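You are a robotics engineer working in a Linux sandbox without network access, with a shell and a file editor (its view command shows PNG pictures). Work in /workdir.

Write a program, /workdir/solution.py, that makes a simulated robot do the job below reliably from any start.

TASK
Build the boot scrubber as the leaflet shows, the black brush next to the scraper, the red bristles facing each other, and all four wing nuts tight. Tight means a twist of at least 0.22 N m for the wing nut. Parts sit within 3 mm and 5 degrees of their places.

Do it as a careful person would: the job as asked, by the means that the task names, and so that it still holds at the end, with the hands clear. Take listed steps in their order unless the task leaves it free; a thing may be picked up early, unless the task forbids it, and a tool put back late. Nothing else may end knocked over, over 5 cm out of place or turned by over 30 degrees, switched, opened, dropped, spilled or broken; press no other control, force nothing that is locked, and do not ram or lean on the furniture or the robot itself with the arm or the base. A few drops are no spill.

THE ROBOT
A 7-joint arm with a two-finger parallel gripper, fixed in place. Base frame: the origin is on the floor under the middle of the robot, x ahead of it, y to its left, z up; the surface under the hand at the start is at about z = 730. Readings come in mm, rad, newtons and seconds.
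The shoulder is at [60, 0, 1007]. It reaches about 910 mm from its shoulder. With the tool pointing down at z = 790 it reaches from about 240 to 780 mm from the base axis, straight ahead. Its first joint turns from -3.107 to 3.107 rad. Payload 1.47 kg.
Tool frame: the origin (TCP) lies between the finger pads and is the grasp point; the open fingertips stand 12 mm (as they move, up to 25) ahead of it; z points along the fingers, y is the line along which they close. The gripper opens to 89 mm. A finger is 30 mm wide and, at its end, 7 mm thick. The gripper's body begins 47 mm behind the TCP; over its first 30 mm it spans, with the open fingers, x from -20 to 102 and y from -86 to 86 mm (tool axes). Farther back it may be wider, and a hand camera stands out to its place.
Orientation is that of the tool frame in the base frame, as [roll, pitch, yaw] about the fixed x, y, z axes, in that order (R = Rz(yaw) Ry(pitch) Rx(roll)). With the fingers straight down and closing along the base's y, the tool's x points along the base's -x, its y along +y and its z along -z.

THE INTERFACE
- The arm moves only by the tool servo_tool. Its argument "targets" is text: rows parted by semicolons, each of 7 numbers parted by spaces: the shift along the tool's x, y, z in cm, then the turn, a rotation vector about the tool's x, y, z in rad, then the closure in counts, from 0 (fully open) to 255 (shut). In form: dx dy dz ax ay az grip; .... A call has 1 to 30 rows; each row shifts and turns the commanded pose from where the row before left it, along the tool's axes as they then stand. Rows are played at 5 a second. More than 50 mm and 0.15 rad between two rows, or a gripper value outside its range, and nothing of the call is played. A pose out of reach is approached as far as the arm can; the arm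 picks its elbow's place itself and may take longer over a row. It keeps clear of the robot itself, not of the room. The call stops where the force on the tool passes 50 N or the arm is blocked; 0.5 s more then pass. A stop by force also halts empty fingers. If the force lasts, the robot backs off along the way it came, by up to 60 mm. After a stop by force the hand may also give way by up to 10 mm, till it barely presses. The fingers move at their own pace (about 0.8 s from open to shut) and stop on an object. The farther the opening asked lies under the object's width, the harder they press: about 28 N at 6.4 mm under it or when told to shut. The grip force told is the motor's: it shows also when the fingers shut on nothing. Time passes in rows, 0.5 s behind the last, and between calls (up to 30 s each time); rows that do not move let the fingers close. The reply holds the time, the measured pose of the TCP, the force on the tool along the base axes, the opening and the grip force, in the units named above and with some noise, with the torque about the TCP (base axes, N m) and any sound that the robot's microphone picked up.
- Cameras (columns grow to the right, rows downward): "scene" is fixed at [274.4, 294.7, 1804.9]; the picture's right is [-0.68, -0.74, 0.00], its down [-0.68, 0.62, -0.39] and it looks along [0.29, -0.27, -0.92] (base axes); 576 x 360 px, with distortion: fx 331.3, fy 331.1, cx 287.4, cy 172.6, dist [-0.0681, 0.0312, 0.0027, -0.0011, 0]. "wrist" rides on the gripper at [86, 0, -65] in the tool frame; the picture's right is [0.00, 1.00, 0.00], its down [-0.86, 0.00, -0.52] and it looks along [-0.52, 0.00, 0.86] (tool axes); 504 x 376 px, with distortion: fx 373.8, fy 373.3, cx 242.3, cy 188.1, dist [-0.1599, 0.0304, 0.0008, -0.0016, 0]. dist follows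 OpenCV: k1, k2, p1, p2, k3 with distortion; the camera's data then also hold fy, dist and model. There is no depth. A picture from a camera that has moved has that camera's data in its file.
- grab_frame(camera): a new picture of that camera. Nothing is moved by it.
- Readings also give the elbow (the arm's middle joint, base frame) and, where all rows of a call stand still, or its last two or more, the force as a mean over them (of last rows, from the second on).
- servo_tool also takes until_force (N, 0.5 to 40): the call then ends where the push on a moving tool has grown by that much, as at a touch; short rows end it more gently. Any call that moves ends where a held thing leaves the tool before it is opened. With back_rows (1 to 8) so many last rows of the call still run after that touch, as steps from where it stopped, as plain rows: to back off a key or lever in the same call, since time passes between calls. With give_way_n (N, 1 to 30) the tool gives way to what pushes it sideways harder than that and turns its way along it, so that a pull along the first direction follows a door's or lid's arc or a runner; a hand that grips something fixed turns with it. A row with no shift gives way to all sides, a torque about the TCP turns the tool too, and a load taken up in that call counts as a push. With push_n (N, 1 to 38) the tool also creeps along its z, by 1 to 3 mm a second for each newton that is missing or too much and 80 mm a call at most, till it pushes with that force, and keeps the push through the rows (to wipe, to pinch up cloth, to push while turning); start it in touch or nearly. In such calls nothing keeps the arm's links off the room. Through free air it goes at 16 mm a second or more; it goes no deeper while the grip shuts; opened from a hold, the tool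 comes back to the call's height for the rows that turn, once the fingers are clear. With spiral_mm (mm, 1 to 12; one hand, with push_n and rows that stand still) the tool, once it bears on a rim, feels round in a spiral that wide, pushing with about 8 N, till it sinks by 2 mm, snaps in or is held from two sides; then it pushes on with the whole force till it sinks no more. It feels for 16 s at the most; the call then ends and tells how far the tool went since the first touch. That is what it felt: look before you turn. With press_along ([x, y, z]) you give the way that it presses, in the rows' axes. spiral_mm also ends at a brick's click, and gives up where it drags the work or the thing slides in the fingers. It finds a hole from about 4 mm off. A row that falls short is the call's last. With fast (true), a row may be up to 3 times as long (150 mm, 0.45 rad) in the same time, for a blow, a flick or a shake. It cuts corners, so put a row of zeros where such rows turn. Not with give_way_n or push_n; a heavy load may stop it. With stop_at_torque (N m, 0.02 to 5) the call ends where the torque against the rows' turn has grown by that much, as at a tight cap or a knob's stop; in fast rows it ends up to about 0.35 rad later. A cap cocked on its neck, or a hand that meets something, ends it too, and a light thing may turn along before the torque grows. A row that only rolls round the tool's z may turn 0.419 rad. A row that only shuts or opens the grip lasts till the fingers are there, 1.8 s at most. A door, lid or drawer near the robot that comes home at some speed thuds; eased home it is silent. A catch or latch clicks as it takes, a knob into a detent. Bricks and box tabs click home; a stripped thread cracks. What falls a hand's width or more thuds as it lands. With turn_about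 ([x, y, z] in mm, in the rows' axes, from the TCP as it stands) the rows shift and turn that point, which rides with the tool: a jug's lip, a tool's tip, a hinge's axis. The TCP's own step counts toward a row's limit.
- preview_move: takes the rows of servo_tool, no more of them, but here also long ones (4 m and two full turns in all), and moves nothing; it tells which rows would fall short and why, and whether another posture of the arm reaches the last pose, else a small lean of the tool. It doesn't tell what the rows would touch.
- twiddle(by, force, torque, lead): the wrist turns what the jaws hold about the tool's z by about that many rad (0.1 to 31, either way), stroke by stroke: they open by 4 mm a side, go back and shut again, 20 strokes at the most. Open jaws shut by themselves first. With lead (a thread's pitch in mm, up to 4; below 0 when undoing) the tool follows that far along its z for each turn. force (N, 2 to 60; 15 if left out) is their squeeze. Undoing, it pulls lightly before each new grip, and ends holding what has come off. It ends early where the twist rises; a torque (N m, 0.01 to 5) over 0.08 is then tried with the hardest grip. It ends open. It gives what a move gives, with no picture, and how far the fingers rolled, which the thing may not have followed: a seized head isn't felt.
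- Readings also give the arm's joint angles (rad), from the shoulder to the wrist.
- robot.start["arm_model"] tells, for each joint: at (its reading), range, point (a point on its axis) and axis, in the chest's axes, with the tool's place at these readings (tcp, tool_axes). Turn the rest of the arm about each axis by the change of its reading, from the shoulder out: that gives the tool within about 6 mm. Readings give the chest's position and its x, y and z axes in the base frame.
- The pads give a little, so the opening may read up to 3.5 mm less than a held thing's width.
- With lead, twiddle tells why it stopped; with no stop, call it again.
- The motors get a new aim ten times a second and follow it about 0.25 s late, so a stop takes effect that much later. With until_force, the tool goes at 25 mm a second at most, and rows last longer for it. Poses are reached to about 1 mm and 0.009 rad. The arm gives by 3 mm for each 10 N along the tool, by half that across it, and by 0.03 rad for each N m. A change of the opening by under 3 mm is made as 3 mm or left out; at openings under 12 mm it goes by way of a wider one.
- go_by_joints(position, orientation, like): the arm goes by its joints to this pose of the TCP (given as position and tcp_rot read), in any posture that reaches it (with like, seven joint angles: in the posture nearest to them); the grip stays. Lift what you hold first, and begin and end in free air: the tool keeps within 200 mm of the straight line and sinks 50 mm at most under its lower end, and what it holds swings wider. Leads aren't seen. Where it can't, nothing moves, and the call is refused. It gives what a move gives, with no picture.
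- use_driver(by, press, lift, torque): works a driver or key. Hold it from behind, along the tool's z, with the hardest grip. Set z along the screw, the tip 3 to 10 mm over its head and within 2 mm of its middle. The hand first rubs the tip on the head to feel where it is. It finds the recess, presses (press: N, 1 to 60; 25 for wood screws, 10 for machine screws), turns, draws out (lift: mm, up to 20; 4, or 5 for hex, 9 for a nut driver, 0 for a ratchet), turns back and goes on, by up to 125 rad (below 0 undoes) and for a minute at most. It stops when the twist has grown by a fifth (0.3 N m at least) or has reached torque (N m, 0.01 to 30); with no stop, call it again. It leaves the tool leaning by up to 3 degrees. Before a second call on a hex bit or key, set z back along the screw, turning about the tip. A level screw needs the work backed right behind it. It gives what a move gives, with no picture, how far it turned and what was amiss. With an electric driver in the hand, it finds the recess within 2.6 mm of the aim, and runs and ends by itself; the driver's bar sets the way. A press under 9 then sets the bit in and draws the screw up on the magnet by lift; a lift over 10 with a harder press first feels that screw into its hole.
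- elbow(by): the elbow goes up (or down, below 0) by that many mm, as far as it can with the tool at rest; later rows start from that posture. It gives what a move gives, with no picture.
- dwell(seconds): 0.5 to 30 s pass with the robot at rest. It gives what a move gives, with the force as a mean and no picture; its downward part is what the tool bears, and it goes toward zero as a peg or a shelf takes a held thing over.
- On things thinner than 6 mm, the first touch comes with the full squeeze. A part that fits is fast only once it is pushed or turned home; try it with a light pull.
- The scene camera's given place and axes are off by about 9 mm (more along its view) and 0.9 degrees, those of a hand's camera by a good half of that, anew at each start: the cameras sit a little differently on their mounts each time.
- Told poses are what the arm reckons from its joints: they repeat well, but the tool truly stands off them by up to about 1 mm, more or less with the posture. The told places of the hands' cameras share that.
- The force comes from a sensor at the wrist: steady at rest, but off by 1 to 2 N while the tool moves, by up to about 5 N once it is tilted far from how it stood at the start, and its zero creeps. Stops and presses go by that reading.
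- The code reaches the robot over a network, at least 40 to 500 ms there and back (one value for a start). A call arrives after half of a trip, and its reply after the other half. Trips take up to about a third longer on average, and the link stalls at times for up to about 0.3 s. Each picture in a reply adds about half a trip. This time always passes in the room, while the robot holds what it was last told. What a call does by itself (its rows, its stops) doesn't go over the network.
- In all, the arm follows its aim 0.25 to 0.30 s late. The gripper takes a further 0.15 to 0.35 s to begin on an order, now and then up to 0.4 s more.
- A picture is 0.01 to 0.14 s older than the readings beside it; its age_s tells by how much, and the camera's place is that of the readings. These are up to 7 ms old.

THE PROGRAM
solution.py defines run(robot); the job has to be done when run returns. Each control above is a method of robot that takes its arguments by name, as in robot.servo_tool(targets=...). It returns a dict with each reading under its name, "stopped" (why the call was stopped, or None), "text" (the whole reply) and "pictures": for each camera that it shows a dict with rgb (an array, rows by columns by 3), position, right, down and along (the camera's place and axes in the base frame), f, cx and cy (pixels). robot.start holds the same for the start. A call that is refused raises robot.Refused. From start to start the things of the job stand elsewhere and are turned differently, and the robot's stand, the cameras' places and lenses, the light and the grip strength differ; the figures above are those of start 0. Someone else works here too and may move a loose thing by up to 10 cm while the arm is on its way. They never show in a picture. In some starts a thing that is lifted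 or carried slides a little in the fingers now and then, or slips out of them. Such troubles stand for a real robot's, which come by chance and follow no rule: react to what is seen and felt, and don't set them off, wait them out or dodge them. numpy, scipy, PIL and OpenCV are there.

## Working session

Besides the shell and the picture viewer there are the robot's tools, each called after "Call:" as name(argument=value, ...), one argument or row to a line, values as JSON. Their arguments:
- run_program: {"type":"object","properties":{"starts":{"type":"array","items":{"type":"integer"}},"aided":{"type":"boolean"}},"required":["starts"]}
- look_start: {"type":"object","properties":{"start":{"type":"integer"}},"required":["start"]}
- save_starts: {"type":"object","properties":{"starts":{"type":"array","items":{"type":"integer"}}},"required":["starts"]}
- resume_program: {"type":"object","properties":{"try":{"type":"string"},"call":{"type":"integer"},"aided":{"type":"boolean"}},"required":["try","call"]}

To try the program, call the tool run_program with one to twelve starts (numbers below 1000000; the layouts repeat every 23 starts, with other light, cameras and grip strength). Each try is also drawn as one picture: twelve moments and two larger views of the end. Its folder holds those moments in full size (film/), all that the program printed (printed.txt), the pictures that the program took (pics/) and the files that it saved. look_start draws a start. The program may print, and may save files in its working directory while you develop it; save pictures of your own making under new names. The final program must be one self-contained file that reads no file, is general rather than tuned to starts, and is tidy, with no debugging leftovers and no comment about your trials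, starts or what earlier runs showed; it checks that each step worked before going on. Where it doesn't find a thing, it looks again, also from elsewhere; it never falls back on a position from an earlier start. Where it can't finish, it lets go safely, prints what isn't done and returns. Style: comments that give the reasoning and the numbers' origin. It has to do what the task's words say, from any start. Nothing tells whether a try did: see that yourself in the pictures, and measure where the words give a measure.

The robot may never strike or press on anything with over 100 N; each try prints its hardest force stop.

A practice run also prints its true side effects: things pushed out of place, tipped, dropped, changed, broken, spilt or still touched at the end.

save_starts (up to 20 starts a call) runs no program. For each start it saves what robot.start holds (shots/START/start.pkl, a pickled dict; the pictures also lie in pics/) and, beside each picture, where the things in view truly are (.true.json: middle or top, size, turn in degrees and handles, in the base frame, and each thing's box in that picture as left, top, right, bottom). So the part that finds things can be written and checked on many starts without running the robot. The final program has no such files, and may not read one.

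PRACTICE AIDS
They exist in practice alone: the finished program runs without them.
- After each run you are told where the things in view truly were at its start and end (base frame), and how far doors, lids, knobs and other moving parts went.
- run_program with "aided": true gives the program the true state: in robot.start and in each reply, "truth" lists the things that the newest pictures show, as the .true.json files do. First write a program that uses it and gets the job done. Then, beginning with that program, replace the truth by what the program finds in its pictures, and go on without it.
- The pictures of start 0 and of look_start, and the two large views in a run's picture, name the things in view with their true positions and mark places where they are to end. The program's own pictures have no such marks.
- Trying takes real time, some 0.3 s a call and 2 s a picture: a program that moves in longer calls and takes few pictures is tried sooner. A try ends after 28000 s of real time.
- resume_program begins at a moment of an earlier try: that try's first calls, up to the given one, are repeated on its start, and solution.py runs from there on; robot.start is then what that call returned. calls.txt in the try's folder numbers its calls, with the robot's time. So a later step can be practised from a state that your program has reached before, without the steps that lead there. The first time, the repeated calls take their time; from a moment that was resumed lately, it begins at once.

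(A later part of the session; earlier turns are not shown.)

```bash
cd /workdir/dev; cat p1_geom.py p2_*.py p3_*.py
```

```text
import itertools
from collections import namedtuple

import cv2
import numpy as np
from scipy.optimize import least_squares  #DEV
from scipy.optimize import linprog
from scipy.spatial import ConvexHull
from scipy.spatial.transform import Rotation

# ----------------------------------------------------------------------------------------
# Poses (4 x 4, millimetres) and convex solids
# ----------------------------------------------------------------------------------------
X, Y, Z = np.eye(3)


def unit(v):
    return v / np.maximum(np.linalg.norm(v, axis=-1, keepdims=True), 1e-12)


def pose(position=(0, 0, 0), rotation=np.eye(3)):
    T = np.eye(4)
    T[:3, :3], T[:3, 3] = rotation, position
    return T


def shift(x=0.0, y=0.0, z=0.0):
    return pose((x, y, z))


def placed(T, position):
    return pose(position, T[:3, :3])


def rotation_of(vector):
    return cv2.Rodrigues(np.array(vector, float))[0]


def vector_of(rotation):
    return Rotation.from_matrix(rotation).as_rotvec()


def turn(axis, degrees):
    return pose(rotation=rotation_of(axis * np.radians(degrees)))


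def inverse(T):
    return pose(-T[:3, :3].T @ T[:3, 3], T[:3, :3].T)


def carry(T, points):
    return np.asarray(points, float) @ T[:3, :3].T + T[:3, 3]


def nudged(T, step):
    """T moved by step = (shift, rotation vector), both in its own axes."""
    return T @ pose(step[:3], rotation_of(step[3:]))


def step_between(A, B):
    D = inverse(A) @ B
    return np.r_[D[:3, 3], vector_of(D[:3, :3])]


def swing(a, b):
    """The shortest rotation vector that turns direction a into direction b."""
    axis = np.cross(a, b)
    return unit(axis) * np.arctan2(np.linalg.norm(axis), a @ b)


def degrees_between(a, b):
    return np.degrees(np.arccos(np.clip(unit(a) @ unit(b), -1, 1)))


def heading(T):
    return np.degrees(np.arctan2(T[1, 0], T[0, 0]))


class Solid:
    """A convex body, with points strung along its edges for outlines and clearances."""

    def __init__(self, corners, spacing=2.0):
        hull = ConvexHull(np.array(corners, float))
        self.corners, self.middle = hull.points, hull.points.mean(0)
        self.radius = np.linalg.norm(self.corners - self.middle, axis=1).max()
        self.planes = np.unique(hull.equations.round(6), axis=0)
        samples = []
        for face, (triangle, neighbours) in enumerate(zip(hull.simplices, hull.neighbors)):
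            for k, other in enumerate(neighbours):
                if other > face and hull.equations[face, :3] @ hull.equations[other, :3] < 0.9999:
                    a, b = np.delete(triangle, k)
                    count = max(1, round(np.linalg.norm(hull.points[a] - hull.points[b]) / spacing))
                    samples += [(a, b, face, other, (i + 0.5) / count) for i in range(count)]
        samples = np.array(samples)
        a, b, left, right = samples[:, :4].astype(int).T
        self.ends = a, b, samples[:, 4:]  #DEV
        self.points = hull.points[a] + samples[:, 4:] * (hull.points[b] - hull.points[a])
        self.tangents = unit(hull.points[b] - hull.points[a])
        self.faces = hull.equations[left], hull.equations[right]

    def on_outline(self, eye):
        left, right = (face[:, :3] @ eye + face[:, 3] > 0 for face in self.faces)
        return left != right

    def entry(self, eye, points):
        """Where the rays from the eye enter the body (1 = at the point; inf = they miss)."""
        slope = (points - eye) @ self.planes[:, :3].T
        t = -(self.planes[:, :3] @ eye + self.planes[:, 3]) / np.where(abs(slope) < 1e-9, 1e-9, slope)
        near, far = np.where(slope < 0, t, 0).max(1), np.where(slope >= 0, t, np.inf).min(1)
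        return np.where(near < far, near, np.inf)

    def gap(self, points):
        """A lower bound of each point's distance from the body; negative inside."""
        return (points @ self.planes[:, :3].T + self.planes[:, 3]).max(1)


def box(xs, ys, zs, spacing=2.0):
    return Solid(list(itertools.product(xs, ys, zs)), spacing)


def ring(radius, z, x=0.0, y=0.0, sides=24):
    angles = np.arange(sides) * 2 * np.pi / sides
    return [(x + radius * np.cos(a), y + radius * np.sin(a), z) for a in angles]


def cylinder(radius, zs, x=0.0, y=0.0, sides=24, spacing=2.0):
    return Solid([p for z in zs for p in ring(radius, z, x, y, sides)], spacing)


def plate(outline_xz, thickness, spacing=2.0):
    return Solid([(x, s * thickness / 2, z) for x, z in outline_xz for s in (-1, 1)], spacing)


# ----------------------------------------------------------------------------------------
# Pictures of the hand camera, and fitting outlines to them
# ----------------------------------------------------------------------------------------
# The camera's stated place on the gripper; its true place is measured in every run.
STATED_MOUNT = pose((86, 0, -65), unit(np.array([[0, 1, 0], [-0.8568, 0, -0.5157], [-0.5157, 0, 0.8568]])).T)


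def ramp(value, zero, one):
    return np.clip((value - zero) / (one - zero), 0, 1)


class View:
    def __init__(self, picture, opening, mount, balance):
        u, _, vt = np.linalg.svd(np.array([picture["right"], picture["down"], picture["along"]]).T)
        self.tool = pose(picture["position"], u @ vt) @ inverse(STATED_MOUNT)
        self.opening, self.mount = opening, mount
        self.load = []    # the bodies of a part that is in the fingers
        self.raw = picture["rgb"].astype(np.float32)
        self.size = np.array(self.raw.shape[1::-1])
        self.focal = np.array([picture["f"], picture.get("fy", picture["f"])])
        self.centre = np.array([picture["cx"], picture["cy"]])
        self.lens = np.array(picture.get("dist", np.zeros(5)), float)
        self.set_balance(balance)

    def set_balance(self, balance):
        """Scores from 0 to 1 for each material, once the board has its usual colour."""
        self.rgb = self.raw * np.float32(balance)
        r, g, b = cv2.split(cv2.GaussianBlur(self.rgb, (0, 0), 0.7) + 3)
        light = (r + g + b) / 3
        glint = ramp(self.raw[..., 0], 200, 230) * ramp(g / r, 0.87, 0.92) * ramp(b / g, 0.96, 0.88)
        black = np.maximum(ramp(light, 110, 75) * ramp(g / r, 1.13, 1.06) * ramp(b / r, 0.74, 0.86),
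                           ramp(light, 62, 44) * ramp(g / r, 1.32, 1.22) * ramp(g / r, 0.70, 0.77))
        brass = np.maximum(ramp(b / g, 0.60, 0.44) * ramp(g / r, 0.56, 0.64), glint * ramp(g / r, 1.08, 1.04))
        self.score = {
            "green": ramp(g / r, 0.88, 1.04),
            "dark": ramp(light, 85, 45),
            # The grey mat in shadow is nearly black too, so this score goes on rising with darkness.
            "black": black * (1 + 1.2 * np.log(np.clip(80 / light, 1, 2.6))),
            "brass": brass,
            # Thin brass edges blur into the grey mat or a shiny strip; against those, being yellowish is enough.
            "yellow": brass + np.maximum(brass, ramp(b / g, 0.90, 0.72)),
            "red": ramp(g / r, 0.52, 0.42) * ramp(b / g, 0.60, 0.72),
            "brown": ramp(g / r, 0.79, 0.73) * ramp(g / r, 0.48, 0.56) * ramp(b / g, 0.58, 0.68) * ramp(r, 150, 120),
            "wood": ramp(g / r, 0.98, 0.90) * ramp(g / r, 0.62, 0.72) * ramp(light, 35, 60),
            "steel": ramp(b / r, 0.72, 0.90) * ramp(g / r, 1.12, 1.05),
            "shade": -np.log(light),
        }

    @property
    def camera(self):
        return self.tool @ self.mount

    @property
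    def eye(self):
        return self.camera[:3, 3]

    def project(self, points):
        q = carry(inverse(self.camera), points)
        n = q[..., :2] / np.maximum(q[..., 2:], 1.0)
        x, y = n[..., 0], n[..., 1]
        r2 = np.minimum(x * x + y * y, 2.0)
        k1, k2, p1, p2, k3 = self.lens
        bent = n * (1 + r2 * (k1 + r2 * (k2 + r2 * k3)))[..., None]
        bent += np.stack([2 * p1 * x * y + p2 * (r2 + 2 * x * x), p1 * (r2 + 2 * y * y) + 2 * p2 * x * y], -1)
        return bent * self.focal + self.centre

    def rays(self, pixels):
        n = (np.array(pixels, float).reshape(-1, 1, 2) - self.centre) / self.focal
        n = cv2.undistortPointsIter(n, np.eye(3), self.lens, None, None, (cv2.TERM_CRITERIA_COUNT, 20, 0))
        return np.c_[n[:, 0], np.ones(len(n))] @ self.camera[:3, :3].T

    def at_height(self, pixels, z):
        rays = self.rays(pixels)
        return self.eye + rays * (z - self.eye[2]) / rays[:, 2:]

    def pixel_size(self, points):
        return np.linalg.norm(points - self.eye, axis=-1) / self.focal[0]

    def within(self, pixels, margin=2):
        return ((pixels >= margin) & (pixels <= self.size - 1 - margin)).all(-1)

    @staticmethod
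    def sample(image, pixels):
        pixels = np.float32(pixels)
        return cv2.remap(image, pixels[..., 0], pixels[..., 1], cv2.INTER_LINEAR, borderMode=cv2.BORDER_REPLICATE)


def in_the_way(view, middle, radius, bodies):
    """Those (solid, pose) bodies that may hide some of the ball round `middle`."""
    sight, distance = unit(middle - view.eye), np.linalg.norm(middle - view.eye)
    near = []
    for solid, T in bodies:
        to_body = carry(T, solid.middle) - view.eye
        along = np.clip(to_body @ sight, 0, distance)
        if np.linalg.norm(to_body - along * sight) < solid.radius + radius * min(1, (along + solid.radius) / distance):
            near.append((solid, T))
    return near


def hidden(view, points, bodies, before=0.999):
    """Which points have one of the (solid, pose) bodies in their line of sight."""
    result = np.zeros(len(points), bool)
    for solid, T in bodies:
        back = inverse(T)
        result |= solid.entry(carry(back, view.eye), carry(back, points)) < before
    return result


def outline(view, feature, T, blockers=()):
    """The visible outline of a feature at pose T: points in its frame, outward normals in the picture."""
    eye, own = carry(inverse(T), view.eye), [(s, T) for s in feature.solids + feature.masks]
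    found = []
    for k, solid in enumerate(feature.solids):
        rim = solid.on_outline(eye)
        points, tangents = solid.points[rim], solid.tangents[rim]
        out = unit(np.cross(tangents, points - eye))
        out *= np.sign((out * (points - solid.middle)).sum(1))[:, None]
        pixels = view.project(carry(T, points))
        normals = unit(view.project(carry(T, points + 0.1 * tangents)) - pixels)[:, ::-1] * (1, -1)
        out *= 2.5 * view.pixel_size(carry(T, points))[:, None]
        beside = carry(T, points + out)
        normals *= np.sign((normals * (view.project(beside) - pixels)).sum(1))[:, None]
        keep = view.within(pixels, 4) & ~hidden(view, beside, own[:k] + own[k + 1:], np.inf)
        keep &= ~hidden(view, beside, blockers, 1.0) & ~hidden(view, carry(T, points - out), blockers)
        found.append((points[keep], normals[keep]))
    return [np.concatenate(column) for column in zip(*found)]


def find_edges(view, material, pixels, normals, reach):
    """Along each normal, the pixel where the material ends, and by how much its score drops."""
    steps = np.arange(-reach - 2, reach + 2.25, 0.5)
    profile = view.sample(view.score[material], pixels[:, None] + steps[:, None] * normals[:, None])
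    drop = (profile[:, :-8] + profile[:, 2:-6] - profile[:, 6:-2] - profile[:, 8:]) / 2
    steps = steps[4:-4]
    best = (drop * (1 - 0.5 * (steps / reach) ** 2)).argmax(1)
    offset = steps[best]
    # The scores saturate, so the edge is refined to where the two sides' colours mix by half.
    near = np.arange(-2.5, 2.75, 0.5)
    for _ in range(2):
        colours = view.sample(view.rgb, pixels[:, None] + (offset[:, None] + near)[..., None] * normals[:, None])
        inner, outer = colours[:, :2].mean(1, keepdims=True), colours[:, -2:].mean(1, keepdims=True)
        share = ((colours - outer) * (inner - outer)).sum(2) / (((inner - outer) ** 2).sum(2) + 1e-3)
        offset = offset + np.clip((np.clip(share, 0, 1).mean(1) - 0.5) * 5.5, -1, 1)
    edges = pixels + offset[:, None] * normals
    return edges, drop[np.arange(len(best)), best] * view.within(edges, 3)


class Edges:
    """The edges in a picture that lie within `reach` mm of a feature's outline."""

    def __init__(self, view, feature, T, blockers, reach):
        self.view = view
        self.points, self.normals = outline(view, feature, T, blockers)
        self.pixels, self.noise = np.zeros((0, 2)), 1.0
        if len(self.points):
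            size = np.median(view.pixel_size(carry(T, self.points)))
            reach = np.clip(max(reach, 2 * feature.roughness) / size, 2, 40)
            pixels, drop = find_edges(view, feature.material, view.project(carry(T, self.points)), self.normals, reach)
            clear = drop > 0.35
            self.points, self.normals, self.pixels = self.points[clear], self.normals[clear], pixels[clear]
            self.noise = reach / 4

    def misfit(self, T):
        return ((self.view.project(carry(T, self.points)) - self.pixels) * self.normals).sum(1) / self.noise


def robust_steps(misfit, x, spread, rounds=3):
    """Gauss-Newton with Cauchy weights, and a prior of the given spread round x = 0."""
    for _ in range(rounds):
        r = misfit(x)
        J = np.stack([(misfit(x + d) - r) * 1e3 for d in np.diag(spread * 1e-3)], 1)
        weight = 0.25 / (1 + r * r)    # neighbouring edge points err together, so each counts a quarter
        x = x - spread * np.linalg.solve(J.T @ (J * weight[:, None]) + np.eye(len(x)), J.T @ (weight * r) + x / spread)
    return x


def fit(features, T, views, blockers, spread, frame, reaches):
    """Move pose T till the outlines lie on the pictures' edges; spread is (mm x 3, degrees x 3) in `frame`."""
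    inside, spread = inverse(frame) @ T, np.r_[spread[:3], np.radians(spread[3:])]
    step = np.zeros(6)
    for reach in reaches:
        edges = [Edges(view, feature, nudged(frame, step) @ inside, near, reach)
                 for view, near in zip(views, blockers) for feature in features]

        def misfit(x):
            moved = nudged(frame, x) @ inside
            return np.concatenate([e.misfit(moved) for e in edges])

        step = robust_steps(misfit, step, spread)
    return nudged(frame, step) @ inside


def contrast(features, T, views, blockers):
    """How well pose T explains the pictures (1 = the material ends all along the outline), and mm of outline seen."""
    drops = []
    for view, near in zip(views, blockers):
        for feature in features:
            points, normals = outline(view, feature, T, near)
            if len(points):
                points = carry(T, points)
                across = normals * (1.5 + (0.4 + 1.5 * feature.roughness) / view.pixel_size(points))[:, None]
                inner, outer = view.sample(view.score[feature.material], view.project(points) + np.stack([-across, across]))
                drops += list(np.clip(inner - outer, 0, 1))
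    return float(np.mean(drops)) if drops else 0.0, 2.0 * len(drops)


# ----------------------------------------------------------------------------------------
# The kit. Sizes were measured in close pictures of the hand camera.
# ----------------------------------------------------------------------------------------
# An outline to look for: the union of `solids`, save where `masks` lie before or behind it.
# Bristles are ragged by `roughness` mm.
Feature = namedtuple("Feature", "material solids masks roughness", defaults=([], 0.0))

# The base's frame has its origin in the middle of the plate's top, x away from the scraper.
BOARD_TOP, TABLE_TOP, STUD_TOP, RIM_TOP, POST_TOP = -7.0, -18.0, 87.0, 10.0, 30.0
BOARD_X, BOARD_Y = (-180.0, 140.0), (-390.0, 390.0)
POCKETS_X, SLOT_X = (-50.0, 12.0, 74.0), -98.0
STUDS_X, STUDS_Y = (80.0, -56.0), (92.0, -92.0)
STUDS = [(x, y) for x in STUDS_X for y in STUDS_Y]
BRUSH_SEAT, STRIP_SEAT, NUT_SEAT = 36.0, 70.0, 73.0    # tube 36, side brush 34, strip 3
THREAD_START = 80.0    # a nut slides down its stud this far before the thread takes it
SHOULDER = 70.5    # under its thread a stud is a little thicker, and a hole's rim can catch there
SUPPORT_TOP = BOARD_TOP + 9

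PLATE = Solid([p for x in (-102.8, 102.8) for y in (-105.8, 105.8) for z in (-5, 0) for p in ring(12.5, z, x, y, 16)], 4)
PLATE_OUTLINE = Feature("green", [PLATE])
BASE_POSTS = ([cylinder(4, (0, STUD_TOP), x, y, 6, 6) for x, y in STUDS]
              + [box((-105, -91), (58 * s, 76 * s), (0, POST_TOP), 6) for s in (-1, 1)])
BASE_FLATS = [box((-115, 115), (-118, 118), (-30, 0), 8)] + [box((x - 25, x + 25), (-65, 65), (0, RIM_TOP), 8) for x in POCKETS_X]
# The board's frame is that of the base in its place on it. It has bars for the strips, blocks for the
# scraper and pegs for the tubes, and the leaflet leans back behind its left half.
BOARD_POSTS = ([box((x - 4, x + 4), (151 * s, 193 * s), (BOARD_TOP, SUPPORT_TOP), 6) for x in (-20, 69) for s in (-1, 1)]
               + [box((-111, -90), (y - 7, y + 7), (BOARD_TOP, BOARD_TOP + 13), 6) for y in (-345, -255)]
               + [cylinder(3, (BOARD_TOP, BOARD_TOP + 10), -140, y, 6, 6) for y in (186, 242, 298, 354)])
LEAFLET = Solid([(x, y, z) for y in (90, 490) for x, z in ((140, TABLE_TOP), (400, TABLE_TOP), (400, 280), (330, 280))], 20)
BOARD_FLATS = [box(BOARD_X, BOARD_Y, (-30, BOARD_TOP), 8), LEAFLET]


def rounded_block(length, width, height, radius):
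    ways = unit(np.array([w for w in itertools.product((-1, 0, 1), repeat=3) if any(w)], float))
    core = itertools.product((radius - length / 2, length / 2 - radius), (radius - width / 2, width / 2 - radius),
                             (radius, height - radius))
    return Solid([corner + radius * way for corner in core for way in ways])


def tapered(lower, upper):
    return Solid([(sx * x, sy * y, z) for x, y, z in (lower, upper) for sx in (-1, 1) for sy in (-1, 1)])


def holes(radius, z):
    return Feature("shade", [cylinder(radius, (z - 0.02, z), x, spacing=9) for x in (-68, 68)])


class Kind:
    """A sort of part. Its frame has the origin in the middle of its foot, x along it and z up as built in."""

    def __init__(self, name, count, solids, features, patch, rests, twins, in_hand=None, colour=None, ample=None):
        self.name, self.count, self.solids, self.features = name, count, solids, features
        # In the hand, bristles are too near to give a clean outline. The first feature is the one that always shows.
        self.features_in_hand = in_hand or features
        self.colour = colour or features[0].material
        self.patch = patch    # length, width and height of the patch of that colour, which gives it away from above
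        self.rests = rests    # how it may lie, seen from the foot of that patch
        self.twins = twins    # the turns that leave it looking the same
        self.corners = np.vstack([s.corners for s in solids])
        self.middle = (self.corners.min(0) + self.corners.max(0)) / 2
        self.radius = np.linalg.norm(self.corners - self.middle, axis=1).max()
        self.ample = ample or 3.5 * self.radius    # mm of outline that have to show for a fit to count in full
        self.small = self.radius < 30
        if self.small:
            grid = np.stack(np.meshgrid(*[np.arange(-21, 37, 1.2)] * 3), -1).reshape(-1, 3)
            self.filling = grid[np.min([s.gap(grid) for s in solids], 0) < 0] - self.middle


AS_IS, HALF_TURN = np.eye(4), turn(Z, 180)


def upside_down(axis, height):
    return shift(z=height) @ turn(axis, 180)


def sole_brush(black):
    block, tufts = rounded_block(120, 40, 15.5, 2), box((-53.5, 53.5), (-13.5, 13.5), (15.5, 29))
    strays = tapered((56, 17, 15.5), (61, 23, 39))
    solids, twins = [box((-60, 60), (-20, 20), (0, 38), 4)], [AS_IS, HALF_TURN]
    if black:
        features = [Feature("black", [block], [strays]), Feature("black", [block, tapered((54, 14, 15.5), (55, 15, 31))], [], 1.5)]
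        return Kind("black sole brush", 1, solids, features, (120, 42, 18), [AS_IS], twins, features[:1])
    return Kind("brown sole brush", 2, solids, [Feature("brown", [tufts], [], 1.5)], (109, 30, 24), [AS_IS], twins,
                [Feature("wood", [block], [strays])])


def scraper():
    top = [(-70, 50), (-50, 50), (-40, 44), (40, 44), (50, 50), (70, 50)]
    edge = [plate([a, b, (b[0], b[1] - 0.05), (a[0], a[1] - 0.05)], 4) for a, b in zip(top, top[1:])]
    edge.sort(key=lambda s: abs(s.middle[0]))
    return Kind("scraper", 1, [box((-70, 70), (-2, 2), (0, 47), 4)], [Feature("steel", edge)],
                (140, 5, 47), [AS_IS], [AS_IS, HALF_TURN])


def spacer_tube():
    body = cylinder(10, (0, 36))
    return Kind("spacer tube", 4, [body], [Feature("black", [body])], (22, 16, 14),
                [AS_IS] + [turn(Z, yaw) @ turn(X, 90) for yaw in range(0, 180, 12)], [AS_IS, upside_down(Y, 36)])


def side_brush():
    block, tufts = box((-92, 92), (-15, 15), (0, 34)), box((-82, 82), (15, 39.5), (4, 30))
    features = [Feature("red", [tufts], [block], 1.5), holes(4.75, 34)]
    return Kind("side brush", 2, [box((-92, 92), (-15, 15), (0, 34), 4), box((-82, 82), (15, 42), (3, 31), 4)], features,
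                (162, 25, 24), [shift(y=-27), HALF_TURN @ shift(y=-27)], [AS_IS], [features[1], Feature("wood", [block])], ample=230)


def clamp_strip():
    body = box((-90, 90), (-14, 14), (0, 3))
    return Kind("clamp strip", 2, [body], [Feature("steel", [body]), holes(5.15, 3)],
                (180, 28, 10), [shift(z=SUPPORT_TOP - BOARD_TOP), AS_IS], [AS_IS, HALF_TURN])


def wing_nut():
    wing = [(7, 1), (12.5, 4.3), (18.7, 11.7), (19.3, 17.5), (16, 20.7), (11.5, 19), (7, 10)]
    solids = [cylinder(8, (0, 9.6))] + [plate([(s * x, z) for x, z in wing], 2.8, 1.5) for s in (-1, 1)]
    # It comes to rest in many ways, so all are tried, about 22 degrees apart.
    rests = [turn(Z, yaw) @ turn(X, lean) @ turn(Z, roll) for lean in np.arange(0, 181, 22.5)
             for yaw in np.linspace(0, 360, max(1, round(16 * np.sin(np.radians(lean)))), endpoint=False)
             for roll in np.arange(0, 180, 22.5)]
    return Kind("wing nut", 4, solids, [Feature("yellow", solids), Feature("brass", solids)], (16, 10, 9), rests, [AS_IS, HALF_TURN],
                colour="brass", ample=150)


BROWN, BLACK = sole_brush(black=False), sole_brush(black=True)
SCRAPER, TUBE, SIDE, STRIP, NUT = scraper(), spacer_tube(), side_brush(), clamp_strip(), wing_nut()
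KINDS = [SIDE, BROWN, BLACK, STRIP, SCRAPER, TUBE, NUT]
WING_TIPS = [(-19.3, 0, 15), (19.3, 0, 15)]
# From how high each kind of part is guided into its seat.
ENTRY = {BROWN: RIM_TOP, BLACK: RIM_TOP, SCRAPER: POST_TOP, TUBE: STUD_TOP, SIDE: STUD_TOP, STRIP: STUD_TOP, NUT: STUD_TOP}


class Part:
    def __init__(self, kind, T):
        self.kind, self.T, self.tries = kind, T, 0
        self.built_in = self.run_down = self.tight = False

    @property
    def middle(self):
        return carry(self.T, self.kind.middle)

    @property
    def bodies(self):
        return [(solid, self.T) for solid in self.kind.solids]


# ----------------------------------------------------------------------------------------
# The gripper's shape, in the tool frame
# ----------------------------------------------------------------------------------------
def fingertip(opening):
    """How far the fingertips stand ahead of the TCP: they swing on links 55 mm long."""
    return 23.6 - 55 + np.sqrt(55 ** 2 - (opening / 2 - 8.9) ** 2)


PADS = [box((-13.85, 13.85), (0, 2 * s), (-42, -0.6), 1.5) for s in (-1, 1)]
BLADES = [box((-15, 15), (2 * s, 8.05 * s), (-46, 0), 1.5) for s in (-1, 1)]
KNUCKLES = [box((-14, 14), (8 * s, 14 * s), (-46, -15), 3) for s in (-1, 1)]
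LINKS = [Solid([(x, s * y, z) for x in (-20, 20) for y, z in ((0, -36), (24, -36), (0, -75), (42, -75))], 5) for s in (-1, 1)]
# The outer links' elbows stand out farthest; they were felt out against a built-in side brush.
ELBOWS = [Solid([(x, s * y, z) for x in (-13, 13) for y, z in ((20, -50), (31, -54), (50, -65), (55, -72), (55, -90), (20, -90))], 4)
          for s in (-1, 1)]
GRIPPER_BODY = [box((-20, 20), (-55, 55), (-77, -47), 10), box((20, 103), (-48, 48), (-110, -47), 10),
                box((-42, 42), (-55, 55), (-170, -77), 10)]


def finger_frames(tool, opening):
    return [tool @ shift(0, s * opening / 2, fingertip(opening)) for s in (-1, 1)]


def finger_bodies(tool, opening):
    frames = finger_frames(tool, opening)
    return [(pair[side], frames[side]) for pair in (PADS, BLADES, KNUCKLES, LINKS) for side in (0, 1)]


def skin(solid, spacing):
    """Points all over a solid's surface."""
    spans = zip(solid.corners.min(0), solid.corners.max(0))
    grid = np.array(list(itertools.product(*[np.linspace(a, b, int((b - a) / spacing) + 2) for a, b in spans])))
    return np.vstack([solid.corners, solid.points, grid[abs(solid.gap(grid) + spacing / 2) < spacing / 2 + 0.01]])


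# The front 33 mm of each finger are what the camera's place is measured by.
FINGER_FRONTS = [Feature("dark", [box((-13.85, 13.85), (0, 2 * s), (-33, -0.6)), box((-15, 15), (2 * s, 8.05 * s), (-33, 0))],
                         [box((-15, 15), (0, 8 * s), (-46, -33)), KNUCKLES[side], LINKS[side]]) for side, s in enumerate((-1, 1))]
```

```bash
cd /workdir/dev; cat p4_*.py
```

```text
# ----------------------------------------------------------------------------------------
# Finding things
# ----------------------------------------------------------------------------------------
CELL = 2.0    # mm a cell, in the maps that are searched from above
FLAT, LOOSE = np.array([10, 10, 0.3, 0.2, 0.2, 10]), np.array([10, 10, 6, 12, 12, 15])
GRIPPED = np.array([0.6, 0.15, 0.25, 0.15, 0.3, 0.15])    # in the tool's axes: the pads leave little free
ROUGH_PLATE_HEIGHT = 748.0    # the table is at about 730, the board is 11 thick and the plate stands 7 high
# A true fit's contrast is mostly 0.7 to 1, a false one's under 0.6; what was found once is believed more readily.
CONVINCING, STILL_THERE = 0.68, 0.5
FARTHEST = 930.0    # mm from the robot's axis; beyond it the fingers cannot touch the table
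COMPASS = np.array([X, -X, Y, -Y])


def colour_balance(view):
    """Channel gains that give the board, the largest warm surface in view, its usual colour."""
    colours = view.raw[::4, ::4].reshape(-1, 3) + 1
    colours = colours[colours.mean(1) > 0.6 * np.median(colours)]
    warmth = colours[:, 0] / colours[:, 1]
    warm = colours[warmth > np.mean(np.percentile(warmth, (10, 80)))]
    return np.array([150, 122, 89]) / np.median(warm, 0)


def uncovered(view, bodies, margin=5):
    """A mask of the pixels that none of the bodies covers."""
    mask = np.ones(view.raw.shape[:2], np.uint8)
    for solid, T in bodies:
        points = carry(T, np.vstack([solid.corners, solid.points[::4]]))
        points = points[(points - view.eye) @ view.camera[:3, 2] > 15]
        if len(points):
            cv2.fillConvexPoly(mask, cv2.convexHull(view.project(points).clip(-3000, 3000).astype(np.int32)), 0)
    return cv2.erode(mask, np.ones((2 * margin + 1,) * 2)).astype(np.float32)


def evidence(view, material, mask, points):
    """The material's score at points in space, and whether they can be seen at all."""
    pixels = view.project(points)
    ahead = (points - view.eye) @ view.camera[:3, 2] > 20
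    return view.sample(view.score[material], pixels), view.sample(mask, pixels) * view.within(pixels) * ahead


def patches(view, material, mask, size, frame, bounds, cell=CELL, least=0.3):
    """Strength and pose (best first) of the rectangles of a material that show in the plane z = 0 of `frame`."""
    xs, ys = (np.arange(low, high, cell) for low, high in bounds)
    if min(len(xs), len(ys)) < 10:
        return []
    grid = np.stack(np.meshgrid(xs, ys, [0.0]), -1)[:, :, 0]
    score, seen = (np.float32(a) for a in evidence(view, material, mask, carry(frame, grid)))
    if (score * seen).sum() * cell ** 2 < 0.3 * size[0] * size[1]:
        return []
    if material == "brass":
        score = cv2.morphologyEx(score, cv2.MORPH_CLOSE, np.ones((5, 5)))    # fills a nut's bore
    if size[1] < 10:
        score = cv2.dilate(score, np.ones((3, 3)))    # an edge is hardly wider than a cell
    half = int((np.hypot(*size) / 2 + 8) / cell) + 1
    u, v = np.meshgrid(*[np.arange(-half, half + 1) * cell] * 2)
    best, best_yaw = np.full(score.shape, -1.0), np.zeros(score.shape)
    for yaw in np.arange(0, 180, 30 if size[0] < 50 else 5 if size[1] > 10 else 3):
        c, s = np.cos(np.radians(yaw)), np.sin(np.radians(yaw))
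        out = np.maximum(abs(u * c + v * s) - size[0] / 2, abs(v * c - u * s) - size[1] / 2)
        inside, around = np.float32(out <= 0), np.float32((out > 4) & (out < 8 + cell))
        response = (cv2.filter2D((score + np.minimum(score, 1) - 1) * seen, -1, inside / inside.sum(), borderType=cv2.BORDER_CONSTANT)
                    - cv2.filter2D(score * seen, -1, around / around.sum(), borderType=cv2.BORDER_CONSTANT))
        best_yaw[response > best] = yaw
        best = np.maximum(best, response)
    found = []
    while best.max() > least and len(found) < 8:
        peak = np.unravel_index(best.argmax(), best.shape)
        place = pose(grid[peak]) @ turn(Z, best_yaw[peak])
        found.append((best[peak], frame @ place))
        local = abs(carry(inverse(place), grid))
        best[(local[..., 0] < 0.8 * size[0]) & (local[..., 1] < max(size[1], 14))] = -1
    return found


class Scene:
    """What is known of the base and the parts."""

    def __init__(self, base):
        self.base, self.board, self.parts, self.last_seen = base, base, [], {}

    def ground(self, points):
        """The height of the plate, board or table under each point."""
        on_plate = (abs(carry(inverse(self.base), points)[..., :2]) < (115, 118)).all(-1)
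        x, y, _ = carry(inverse(self.board), points).T
        on_board = (BOARD_X[0] < x) & (x < BOARD_X[1]) & (BOARD_Y[0] < y) & (y < BOARD_Y[1])
        return self.board[2, 3] + np.where(on_plate, 0, np.where(on_board, BOARD_TOP, TABLE_TOP))

    def loose(self, kind):
        return [part for part in self.parts if part.kind is kind and not part.built_in]

    def slack_nuts(self):
        return [part for part in self.parts if part.kind is NUT and part.built_in and not part.tight]

    def missing(self, kind):
        return kind.count - sum(part.kind is kind for part in self.parts)

    def standing(self, but=None):
        return ([(solid, self.base) for solid in BASE_POSTS] + [(solid, self.board) for solid in BOARD_POSTS]
                + [body for part in self.parts if part is not but for body in part.bodies])

    def blockers(self, kind, T, views, but=None):
        """For each view, what may hide a part of this kind near pose T."""
        return [in_the_way(view, carry(T, kind.middle), kind.radius + 15,
                           self.standing(but) + finger_bodies(view.tool, view.opening)) for view in views]

    def mask(self, view, but=None):
        others = [body for part in self.parts if part is not but for body in part.bodies]
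        return uncovered(view, others + finger_bodies(view.tool, view.opening))

    def silhouette_guesses(self, kind, spot, views, but):
        """The poses of a small part whose shadows best cover its colour near `spot`, in all views."""
        cell, side, slack = 1.5, 30, 9
        steps = (np.arange(side + 2 * slack) - slack - side // 2 + 0.5) * cell
        turned = np.array([rest[:3, :3] for rest in kind.rests])
        total, sights = 0, []
        for view in views:
            sight = unit(spot - view.eye)
            across = unit(np.cross(sight, X))
            axes = np.array([across, np.cross(sight, across)])
            plane = spot + steps[:, None, None] * axes[0] + steps[None, :, None] * axes[1]
            score, seen = evidence(view, kind.colour, self.mask(view, but), plane)
            low, high = np.percentile(score * seen, (30, 97))
            votes = np.clip(2 * (score - low) / max(high - low, 0.7) - 1, -1, 1) * seen
            windows = np.lib.stride_tricks.sliding_window_view(np.float32(votes), (side, side))
            index = ((axes @ turned) @ kind.filling.T / cell + side // 2).astype(int).clip(0, side - 1)
            shadows = np.zeros((len(turned), side * side), np.float32)
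            np.put_along_axis(shadows, index[:, 0] * side + index[:, 1], 1, 1)
            gain = shadows @ windows.reshape(-1, side * side).T
            total = total + gain.max(1)
            if seen.mean() > 0.4:
                sights.append((axes, (np.array(np.divmod(gain.argmax(1), 2 * slack + 1)).T - slack) * cell))
        guesses = []
        for k in {0, *np.argsort(-total)[:8 if kind is NUT else 3]}:    # upright is always worth a try
            # It lies on each line of sight, and (with a fifth of the weight) touches the ground.
            height = self.ground(spot) - ((kind.corners - kind.middle) @ turned[k][2]).min() - spot[2]
            offset = np.linalg.lstsq(np.vstack([axes for axes, _ in sights] + [0.2 * Z]),
                                     np.concatenate([found[k] for _, found in sights] + [[0.2 * height]]), rcond=None)[0]
            guesses.append(pose(spot + offset, turned[k]) @ pose(-kind.middle))
        return guesses

    def settled(self, kind, T, lever):
        """The pose in which a long part lies lowest across a step, with its weight acting `lever` off its middle."""
        (x0, y0, _), (x1, y1, _) = kind.solids[0].corners[[0, -1]]
        underside = np.array([(x, y, 0) for x in np.linspace(x0, x1, 25) for y in np.linspace(y0, y1, 40)])
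        for _ in range(4):
            points, middle = carry(T, underside), carry(T, kind.solids[0].middle)
            rise, dx, dy = linprog([1, *lever[:2]], -np.c_[np.ones(len(points)), (points - middle)[:, :2]],
                                   points[:, 2] - self.ground(points), bounds=[(None, None), (-0.3, 0.3), (-0.3, 0.3)]).x
            T = pose(middle + rise * Z, rotation_of((dy, -dx, 0))) @ pose(-middle) @ T
        return T

    def resting_poses(self, kind, T):
        """The ways in which a part seen near pose T can truly rest: level, or leaning on the board's edge."""
        axis = T[:3, 2]
        if kind is NUT and axis[2] < 0.96:
            return []
        level = unit(axis * (1, 1, 0)) if kind is TUBE and abs(axis[2]) < 0.7 else Z * np.sign(axis[2])
        T = pose(carry(T, kind.middle), rotation_of(swing(axis, level)) @ T[:3, :3]) @ pose(-kind.middle)
        corners, middle = carry(T, kind.corners), carry(T, kind.middle)
        floors = set(self.ground(middle + 6 * COMPASS)) | ({self.board[2, 3] + SUPPORT_TOP} if kind is STRIP else set())
        poses = [shift(z=floor - corners[:, 2].min()) @ T for floor in floors]
        if kind in (BROWN, BLACK, SIDE, STRIP) and np.ptp(self.ground(corners)) > 0:
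            for leaning in [self.settled(kind, poses[0], 5 * way) for way in COMPASS]:
                if all(np.abs(leaning - other)[2, :3].max() > 0.03 for other in poses):
                    poses.append(leaning)
        return poses

    def clearance(self, kind, T):
        """How far a pose floats over the ground; below 0 if it is sunk into it."""
        corners = carry(T, kind.corners)
        return (corners[:, 2] - np.min([self.ground(corners + 2 * way) for way in COMPASS], 0)).min()

    def grounded(self, kind, T, eye):
        """One view hardly tells distance: the pose slid along the line of sight till it touches the ground."""
        sight = unit(carry(T, kind.middle) - eye)
        for _ in range(3):
            T = pose(-sight * self.clearance(kind, T) / sight[2]) @ T
        return T

    def best_fit(self, kind, guesses, views, but=None):
        """The pose that explains the views best, and its contrast. A true resting pose counts as the likelier."""
        blockers = self.blockers(kind, guesses[0], views, but)

        def rated(T, spread, reaches):
            T = fit(kind.features, T, views, blockers, spread, pose(carry(T, kind.features[0].solids[0].middle)), reaches)
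            value, length = contrast(kind.features, T, views, blockers)
            return value * min(1, length / kind.ample), T

        def best(ratings):
            return sorted(ratings, key=lambda rating: -rating[0])

        if kind.small:
            rough = best(rated(T, LOOSE if kind is NUT else FLAT, (4, 2)) for T in guesses)
            free = best(rated(T, LOOSE, (2, 1, 0.6)) for _, T in rough[:3 if kind is NUT else 1])[0]
            landed = self.grounded(kind, free[1], views[0].eye)
            resting = best(rated(T, FLAT, (3, 1.5, 0.6)) for T in self.resting_poses(kind, landed) or [landed])[0]
            enough = free[0] - 0.04 if self.clearance(kind, free[1]) > -1.5 else 0
        else:
            # Stray bristles can draw a wide search off a guess that was good, so a narrow one is made as well.
            resting = best(rated(T, FLAT, reaches) for T in guesses for reaches in ((10, 5, 2), (2, 1)))[0]
            for _ in range(3):    # where it leans, its place and its lean depend on each other
                poses = self.resting_poses(kind, resting[1])
                resting = best(rated(T, FLAT, reaches) for T in poses for reaches in ((6, 3, 1.5, 0.6), (1.5, 0.6)))[0]
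                if len(poses) == 1:
                    break
            free = rated(resting[1], LOOSE, (10, 6, 4, 2, 1))
            enough = min(free[0] - 0.12, 0.6)
        value, T = resting if resting[0] >= enough else free
        return T, value

    def over_base(self, T, view):
        """What may hide the plate's outline if the base is at pose T."""
        built = [(solid, T @ inverse(self.base) @ part.T) for part in self.parts if part.built_in for solid in part.kind.solids]
        return built + view.load + finger_bodies(view.tool, view.opening)

    def base_has_moved(self, view):
        value, length = contrast([PLATE_OUTLINE], self.base, [view], [self.over_base(self.base, view)])
        return length > 50 and value < 0.3    # 5 mm off its place it scores under 0.1

    def follow_base(self, views):
        """The base stands loose on the board. If it has been shifted, what is built in has gone with it."""
        def rated(T):
            blockers = [self.over_base(T, view) for view in views]
            T = fit([PLATE_OUTLINE], T, views, blockers, FLAT * (2, 2, 0.1, 0.1, 0.1, 1), T, (20, 10, 5, 2, 1, 0.6))
            return contrast([PLATE_OUTLINE], T, views, blockers)[0], T

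        others = [placed(T, (*T[:2, 3], self.base[2, 3])) for T in plates_in(views[0])[:2]]
        value, T = max(map(rated, [self.base] + others), key=lambda rating: rating[0])
        self.base_rating = value, step_between(self.base, T)  #DEV
        if value > STILL_THERE and np.linalg.norm(carry(T, PLATE.corners) - carry(self.base, PLATE.corners), axis=1).max() > 1:
            for part in self.parts:
                part.T = T @ inverse(self.base) @ part.T if part.built_in else part.T
            self.base = T

    def follow_nut(self, nut, views):
        """Measure how high on its stud a nut is, and how it is turned. False if it is not there."""
        blockers = self.blockers(NUT, nut.T, views, nut)
        guesses = [pose((*nut.T[:2, 3], self.base[2, 3] + z)) @ turn(Z, yaw)
                   for z in np.linspace(NUT_SEAT, THREAD_START, 4) for yaw in range(0, 180, 15)]
        guesses.sort(key=lambda T: -contrast(NUT.features, T, views, blockers)[0])
        fits = [fit(NUT.features, T, views, blockers, np.array([0.3, 0.3, 3, 0.2, 0.2, 15]), T, (3, 1.5, 0.6)) for T in guesses[:4]]
        value, T = max(((contrast(NUT.features[:1], T, views, blockers)[0], T) for T in fits), key=lambda rating: rating[0])
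        nut.T, nut.value = placed(turn(Z, heading(T)), (*nut.T[:2, 3], max(T[2, 3], self.base[2, 3] + NUT_SEAT))), value
        return value > STILL_THERE

    def confirm(self, part, views):
        """Measure a known part anew; False if it is no longer there."""
        kind = part.kind
        guesses = self.silhouette_guesses(kind, part.middle, views, part) if kind.small else []
        T, value = self.best_fit(kind, guesses + [part.T], views, part)
        # It may have been moved between the pictures, so the last one must not speak against it.
        newest, length = contrast(kind.features, T, views[-1:], self.blockers(kind, T, views[-1:], part))
        part.value = np.round([value, newest], 2).tolist()  #DEV
        if value < STILL_THERE or newest < 0.25 and length > 0.6 * kind.ample:
            return False
        part.T = T
        return True

    def showing(self, point, views, but=None):
        """The (at most three) nearest of the views that show a point."""
        clear = [view for view in views if view.within(view.project(point), 12) and not hidden(
            view, point[None], in_the_way(view, point, 0, self.standing(but) + finger_bodies(view.tool, view.opening)), 0.95)]
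        return sorted(clear, key=lambda view: np.linalg.norm(view.eye - point))[:3]

    def forget_what_has_gone(self, views):
        for part in [part for part in self.parts if not part.built_in]:
            kind, seen_in = part.kind, self.showing(part.middle, views, part)
            value, length = contrast(kind.features, part.T, seen_in, self.blockers(kind, part.T, seen_in, part))
            if length > 0.85 * kind.ample and value < STILL_THERE and not self.confirm(part, seen_in):
                self.forget(part)

    def forget(self, part):
        self.parts.remove(part)
        self.last_seen[part.kind] = part.middle

    def seeds(self, kind, view):
        """Where the view has patches of the kind's colour, with their strengths."""
        length, width, height = kind.patch
        frame = self.board @ shift(z=BOARD_TOP + height - (5 if kind.small else 0))
        seen = carry(inverse(frame), view.at_height(view.size * np.array([(0, 0), (1, 0), (0, 1), (1, 1)]), frame[2, 3]))
        bounds = np.clip([seen.min(0)[:2], seen.max(0)[:2]], (-380, -620), (260, 620)).T
        found = patches(view, kind.colour, self.mask(view), (length, width), frame, bounds)
        for _, seed in found:
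            seed[:3, 3] = view.at_height(view.project(seed[:3, 3]), self.ground(seed[:3, 3]) + height)[0]
        return [(strength, seed, view) for strength, seed in found]

    def search(self, views, least=CONVINCING):
        """Add the parts that the views show and that are not known yet."""
        for kind in filter(self.missing, KINDS):
            for _, seed, view in sorted((s for view in views for s in self.seeds(kind, view)), key=lambda s: -s[0])[:24]:
                spot = seed[:3, 3]
                if not self.missing(kind) or self.occupied(spot) or np.hypot(*spot[:2]) > FARTHEST:
                    continue
                seen_in = self.showing(spot, views) or [view]
                guesses = (self.silhouette_guesses(kind, spot, seen_in, None) if kind.small else
                           [seed @ shift(z=-kind.patch[2]) @ rest for rest in kind.rests])
                T, value = self.best_fit(kind, guesses, seen_in)
                if value > least and not self.occupied(carry(T, kind.middle)):
                    self.parts.append(Part(kind, T))
                    self.parts[-1].value = value  #DEV

    def occupied(self, point):
        return any(solid.gap(carry(inverse(T), [point]))[0] < 5
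                   for solid, T in [b for part in self.parts for b in part.bodies] + [(LEAFLET, self.board)])


def plates_in(view):
    """Where the green plate may be, best first. The kit is laid out with the scraper's end towards the robot."""
    frame = shift(z=ROUGH_PLATE_HEIGHT)
    seen = view.at_height(view.size * np.array([(0, 0), (1, 0), (0, 1), (1, 1)]), ROUGH_PLATE_HEIGHT)[:, :2]
    found = patches(view, "green", uncovered(view, finger_bodies(view.tool, view.opening)), (234, 234), frame,
                    np.array([seen.min(0), seen.max(0)]).T, cell=4.0, least=0.4)
    return [placed(turn(Z, (heading(T) + 45) % 90 - 45), T[:3, 3]) for _, T in found]


def calibrate(views, base):
    """The camera's place on the gripper and the base's pose, from the outlines of the fingers and the plate."""
    spread = np.r_[5, 5, 5, np.radians([1, 1, 1]), 15, 15, 8, np.radians([0.1, 0.1, 5])]
    step = np.zeros(12)

    def base_for(x):
        for view in views:
            view.mount = nudged(STATED_MOUNT, x[:6])
        return nudged(base, x[6:])

    for reach in (12, 8, 4, 2, 1, 0.6, 0.6):
        T = base_for(step)
        plates = [Edges(view, PLATE_OUTLINE, T, finger_bodies(view.tool, view.opening), 1.5 * reach) for view in views]
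        fingers = [(Edges(view, FINGER_FRONTS[side], frame, finger_bodies(view.tool, view.opening)[1 - side::2], reach), frame)
                   for view in views for side, frame in enumerate(finger_frames(view.tool, view.opening))]

        def misfit(x):
            moved = base_for(x)
            return np.concatenate([0.6 * e.misfit(moved) for e in plates] + [e.misfit(frame) for e, frame in fingers])

        step = robust_steps(misfit, step, spread)
    base = base_for(step)
    return views[0].mount, base


def pose_in_hand(kind, held, view):
    """A held part's pose in the tool frame, measured anew; None if it is not as expected, and no slide explains that."""
    fingers, pads = [finger_bodies(view.tool, view.opening)], shift(z=fingertip(view.opening) - 5)
    down = view.tool[:3, :3].T @ -Z * (1, 0, 1)
    expected = contrast(kind.features_in_hand[:1], view.tool @ held, [view], fingers)[1]
    view.rating = expected,  #DEV
    if expected < 12:    # too little of it shows to tell anything
        return held

    def rated(slide, pitch):
        guess = view.tool @ pose(slide * down) @ pads @ turn(Y, pitch) @ inverse(pads) @ held
        spread = GRIPPED * (2.5 if kind in (SIDE, STRIP) else 1, 1, 3 if slide else 1, 1, 10 if pitch else 1, 1)
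        T = fit(kind.features_in_hand, guess, [view], fingers, spread, view.tool @ pads, (3, 2, 1, 0.6))
        value, length = contrast(kind.features_in_hand[:1], T, [view], fingers)
        return value * min(1, length / (0.7 * expected)) - 0.06 * bool(slide) - 0.005 * slide, inverse(view.tool) @ T

    # Its weight may draw it down the pads, and may pivot it on them; the simplest explanation that fits is taken.
    for pitches, least in (((0,), STILL_THERE), ((-6, 6, -15, 15), CONVINCING)):
        value, T = max((rated(slide, pitch) for slide in (0, 2.5, 5, 7.5, 10) for pitch in pitches), key=lambda rating: rating[0])
        view.rating += value,  #DEV
        if value > least:
            return T
    return None
```

```bash
cd /workdir/dev; cat p5_*.py
```

```text
# ----------------------------------------------------------------------------------------
# The arm
# ----------------------------------------------------------------------------------------
STRETCH = 639.0    # shoulder to wrist; the elbow is straight, and locks, at about 645
MOST_FOLDED = 2.75    # rad at the elbow with the fingers pointing outward; beyond it the wrist nears the arm's own foot
FULLY_OPEN = 89.0
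STILL = np.zeros(6)


class Trouble(Exception):
    """A step did not work, and has to be begun anew."""


class GiveUp(Exception):
    """The job cannot be finished."""


def pointing(yaw, tilt=0.0):
    """Fingers down with the camera towards `yaw`, then tilted so that the camera rises."""
    return turn(Z, yaw) @ turn(Y, -tilt) @ turn(X, 180)


def rolling(angle):
    """Steps that roll the hand about its axis; a row may roll by 0.419 rad."""
    count = int(abs(angle) / 0.41) + 1
    return [np.r_[0, 0, 0, 0, 0, angle / count]] * count


class Kinematics:
    def __init__(self, start):
        model, chest = start["arm_model"], pose(start["chest position"], np.array(start["chest axes"]).T)
        self.home, self.limits = np.array(model["at"]), np.array(model["range"])
        self.points, self.axes = carry(chest, model["point"]), unit(np.array(model["axis"]) @ chest[:3, :3].T)
        self.tool = chest @ pose(model["tcp"], rotation_of(vector_of(np.array(model["tool_axes"]).T)))
        self.shoulder = self.points[1]
        wrist = carry(inverse(self.tool), self.points[5])
        self.hand_length, self.wrist_offset = -wrist[2], np.hypot(*wrist[:2])

    def forward(self, joints):
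        """The tool's pose, and a point on each joint's axis with its direction."""
        T, points, axes = np.eye(4), [], []
        for point, axis, angle in zip(self.points, self.axes, joints - self.home):
            points.append(T[:3, :3] @ point + T[:3, 3])
            axes.append(T[:3, :3] @ axis)
            R = rotation_of(axis * angle)
            T = T @ pose(point - R @ point, R)
        return T @ self.tool, np.array(points), np.array(axes)

    def stretch(self, T):
        """An estimate of the distance from shoulder to wrist, which lies beside the tool's axis."""
        flange = carry(inverse(T), self.shoulder) + self.hand_length * Z
        return np.hypot(np.hypot(*flange[:2]) - self.wrist_offset, flange[2])

    def drawn_in(self, T):
        """The pose moved level towards the robot, as far as the reach needs."""
        inward = pose(2 * unit((self.shoulder - T[:3, 3]) * (1, 1, 0)))
        while self.stretch(T) > STRETCH - 9 and T[0, 3] > 300:
            T = inward @ T
        return T

    def solve(self, T, near=None, spare=0.0):
        """Joint angles for a pose with the elbow up, or None if it is not in reach with so many mm to spare."""
        if self.stretch(T) > STRETCH - spare + 5:
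            return None
        wrist = carry(T, -self.hand_length * Z) - self.shoulder
        azimuth = np.arctan2(wrist[1], wrist[0])
        roll = azimuth - np.arctan2(T[0, 1], -T[1, 1])
        joints = np.array([azimuth, 0.4, 0, 1.5, 0, 1, roll] if near is None else near, float)
        for _ in range(40):
            reached, points, axes = self.forward(joints)
            error = np.r_[(T[:3, 3] - reached[:3, 3]) / 300, vector_of(T[:3, :3] @ reached[:3, :3].T)]
            J = np.vstack([np.cross(axes, reached[:3, 3] - points).T / 300, axes.T, 0.03 * np.eye(7)[2]])
            step = np.linalg.solve(J.T @ J + 1e-4 * np.eye(7), J.T @ np.r_[error, -0.03 * joints[2]])
            if np.linalg.norm(step) < 2e-3:
                break
            joints += step * min(1, 0.4 / abs(step).max())
        if near is None:
            joints[6] = (joints[6] + np.pi) % (2 * np.pi) - np.pi
        margin = 0.08 + spare / 60
        inside = (joints > self.limits[:, 0] + margin).all() and (joints < self.limits[:, 1] - margin).all()
        stretched = np.linalg.norm(points[5] - self.shoulder) > STRETCH - spare or joints[3] < 0.5
        cramped = joints[3] > MOST_FOLDED - spare / 60 and T[:3, 2] @ unit(wrist * (1, 1, 0)) > 0.1
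        return joints if inside and not stretched and not cramped and np.linalg.norm(error) < 2e-3 else None


class Arm:
    """The robot's controls, in terms of the tool poses that go with the hand camera's pictures."""

    def __init__(self, robot):
        self.robot, self.kinematics = robot, Kinematics(robot.start)
        self.mount, self.balance = STATED_MOUNT, np.ones(3)
        # The readings stand off those poses by a millimetre or two, which every picture measures.
        self.offsets, self.closure = [np.zeros(3)], 0
        self.take(robot.start)
        # The commanded pose, and whether it had to be guessed from the reading since the last move by the joints.
        self.aim, self.adrift = self.reading, False

    def take(self, reply):
        self.reading = pose(reply["position"], Rotation.from_euler("xyz", reply["tcp_rot"]).as_matrix())
        self.joints, self.opening = np.array(reply["joint angles"]), reply["grip_width"]
        self.force, self.torque = np.array(reply["wrist_force"]), np.array(reply["wrist_torque"])
        self.squeeze, self.stopped = reply["gripper_force"], reply["stopped"]
        self.clock = reply["clock"]  #DEV

    @property
    def offset(self):
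        return pose(np.mean(self.offsets[-6:], 0))

    @property
    def tool(self):
        return self.offset @ self.reading

    @property
    def target(self):
        """The commanded pose; unlike the reading it is free of the joints' play."""
        return self.offset @ self.aim

    def picture(self):
        view = View(self.robot.grab_frame(camera="wrist")["pictures"]["wrist"], self.opening, self.mount, self.balance)
        self.offsets.append(view.tool[:3, 3] - self.reading[:3, 3])
        keep(view)  #DEV
        return view

    def rows(self, steps, **options):
        """Play steps: shifts and turns (mm and rad, in the tool's axes), or openings. True if they ran to their end."""
        for first in range(0, len(steps), 30):
            path, rows = [self.aim], []
            for step in steps[first:first + 30]:
                if np.isscalar(step):
                    self.set_opening(step)
                    step = STILL
                path += [nudged(path[-1], step * share) for share in (0.25, 0.5, 0.75, 1)]
                rows.append(" ".join(f"{value:.5f}" for value in (*step[:3] / 10, *step[3:])) + f" {self.closure}")
            self.take(self.robot.servo_tool(targets="; ".join(rows), **options))
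            if self.stopped:    # the commanded pose is then as far along the rows as the tool got
                self.aim = min(path, key=lambda T: np.linalg.norm(step_between(T, self.reading) * (1, 1, 1, 50, 50, 50)))
            else:
                self.aim = path[-1]
            if np.linalg.norm((self.aim - self.reading)[:3, 3]) > 2.5 and "push_n" not in options: log('     astray', (self.reading - self.aim)[:3, 3], self.force, len(rows), options, bool(self.stopped))  #DEV
            if self.adrift or "push_n" in options or np.linalg.norm((self.aim - self.reading)[:3, 3]) > 18:
                self.aim, self.adrift = self.reading, True
            if self.stopped:
                return False
        return True

    def steps_to(self, goal, pace, eased=True):
        """A straight way from the commanded pose, at most `pace` mm and 0.14 rad a row."""
        start = self.target
        way, twist = goal[:3, 3] - start[:3, 3], step_between(start, goal)[3:]
        count = int(max(np.linalg.norm(way) / pace, np.linalg.norm(twist) / 0.14) * (1.6 if eased else 1)) + 1
        shares = np.linspace(0, 1, count + 1)
        if eased:
            shares = (1 - np.cos(np.pi * shares)) / 2
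        path = [pose(start[:3, 3] + way * s, start[:3, :3] @ rotation_of(twist * s)) for s in shares]
        return [step_between(a, b) for a, b in zip(path, path[1:])]

    def move(self, goal, pace=45, **options):
        """Go straight to a pose where nothing should be in the way."""
        if not self.rows(self.steps_to(goal, pace, eased=not options), **options):
            raise Trouble(f"a move was stopped ({self.stopped})")

    def feel(self, goal, force, pace=1.0):
        """Go straight towards a pose; True if a touch ended the move."""
        return not self.rows(self.steps_to(goal, pace, eased=False), until_force=force)

    def swing_to(self, goal, joints):
        """Go to a pose by the joints; False if the robot finds no way there."""
        asked = inverse(self.offset) @ goal
        try:
            self.take(self.robot.go_by_joints(position=asked[:3, 3].tolist(), like=joints.tolist(),
                                              orientation=Rotation.from_matrix(asked[:3, :3]).as_euler("xyz").tolist()))
        except self.robot.Refused:
            log('   swing refused', goal[:3, 3], attitude(goal), self.joints.round(2).tolist(), joints.round(2).tolist())  #DEV
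            return False
        self.aim, self.adrift = self.reading if self.stopped else asked, bool(self.stopped)
        if self.stopped:
            raise Trouble(f"a move was stopped ({self.stopped})")
        return True

    def set_opening(self, millimetres):
        """The fingers take up this opening during the next move."""
        self.closure = int(np.clip(round((FULLY_OPEN - millimetres) / 0.349), 0, 255))

    def grip(self, millimetres):
        self.rows([millimetres])
```

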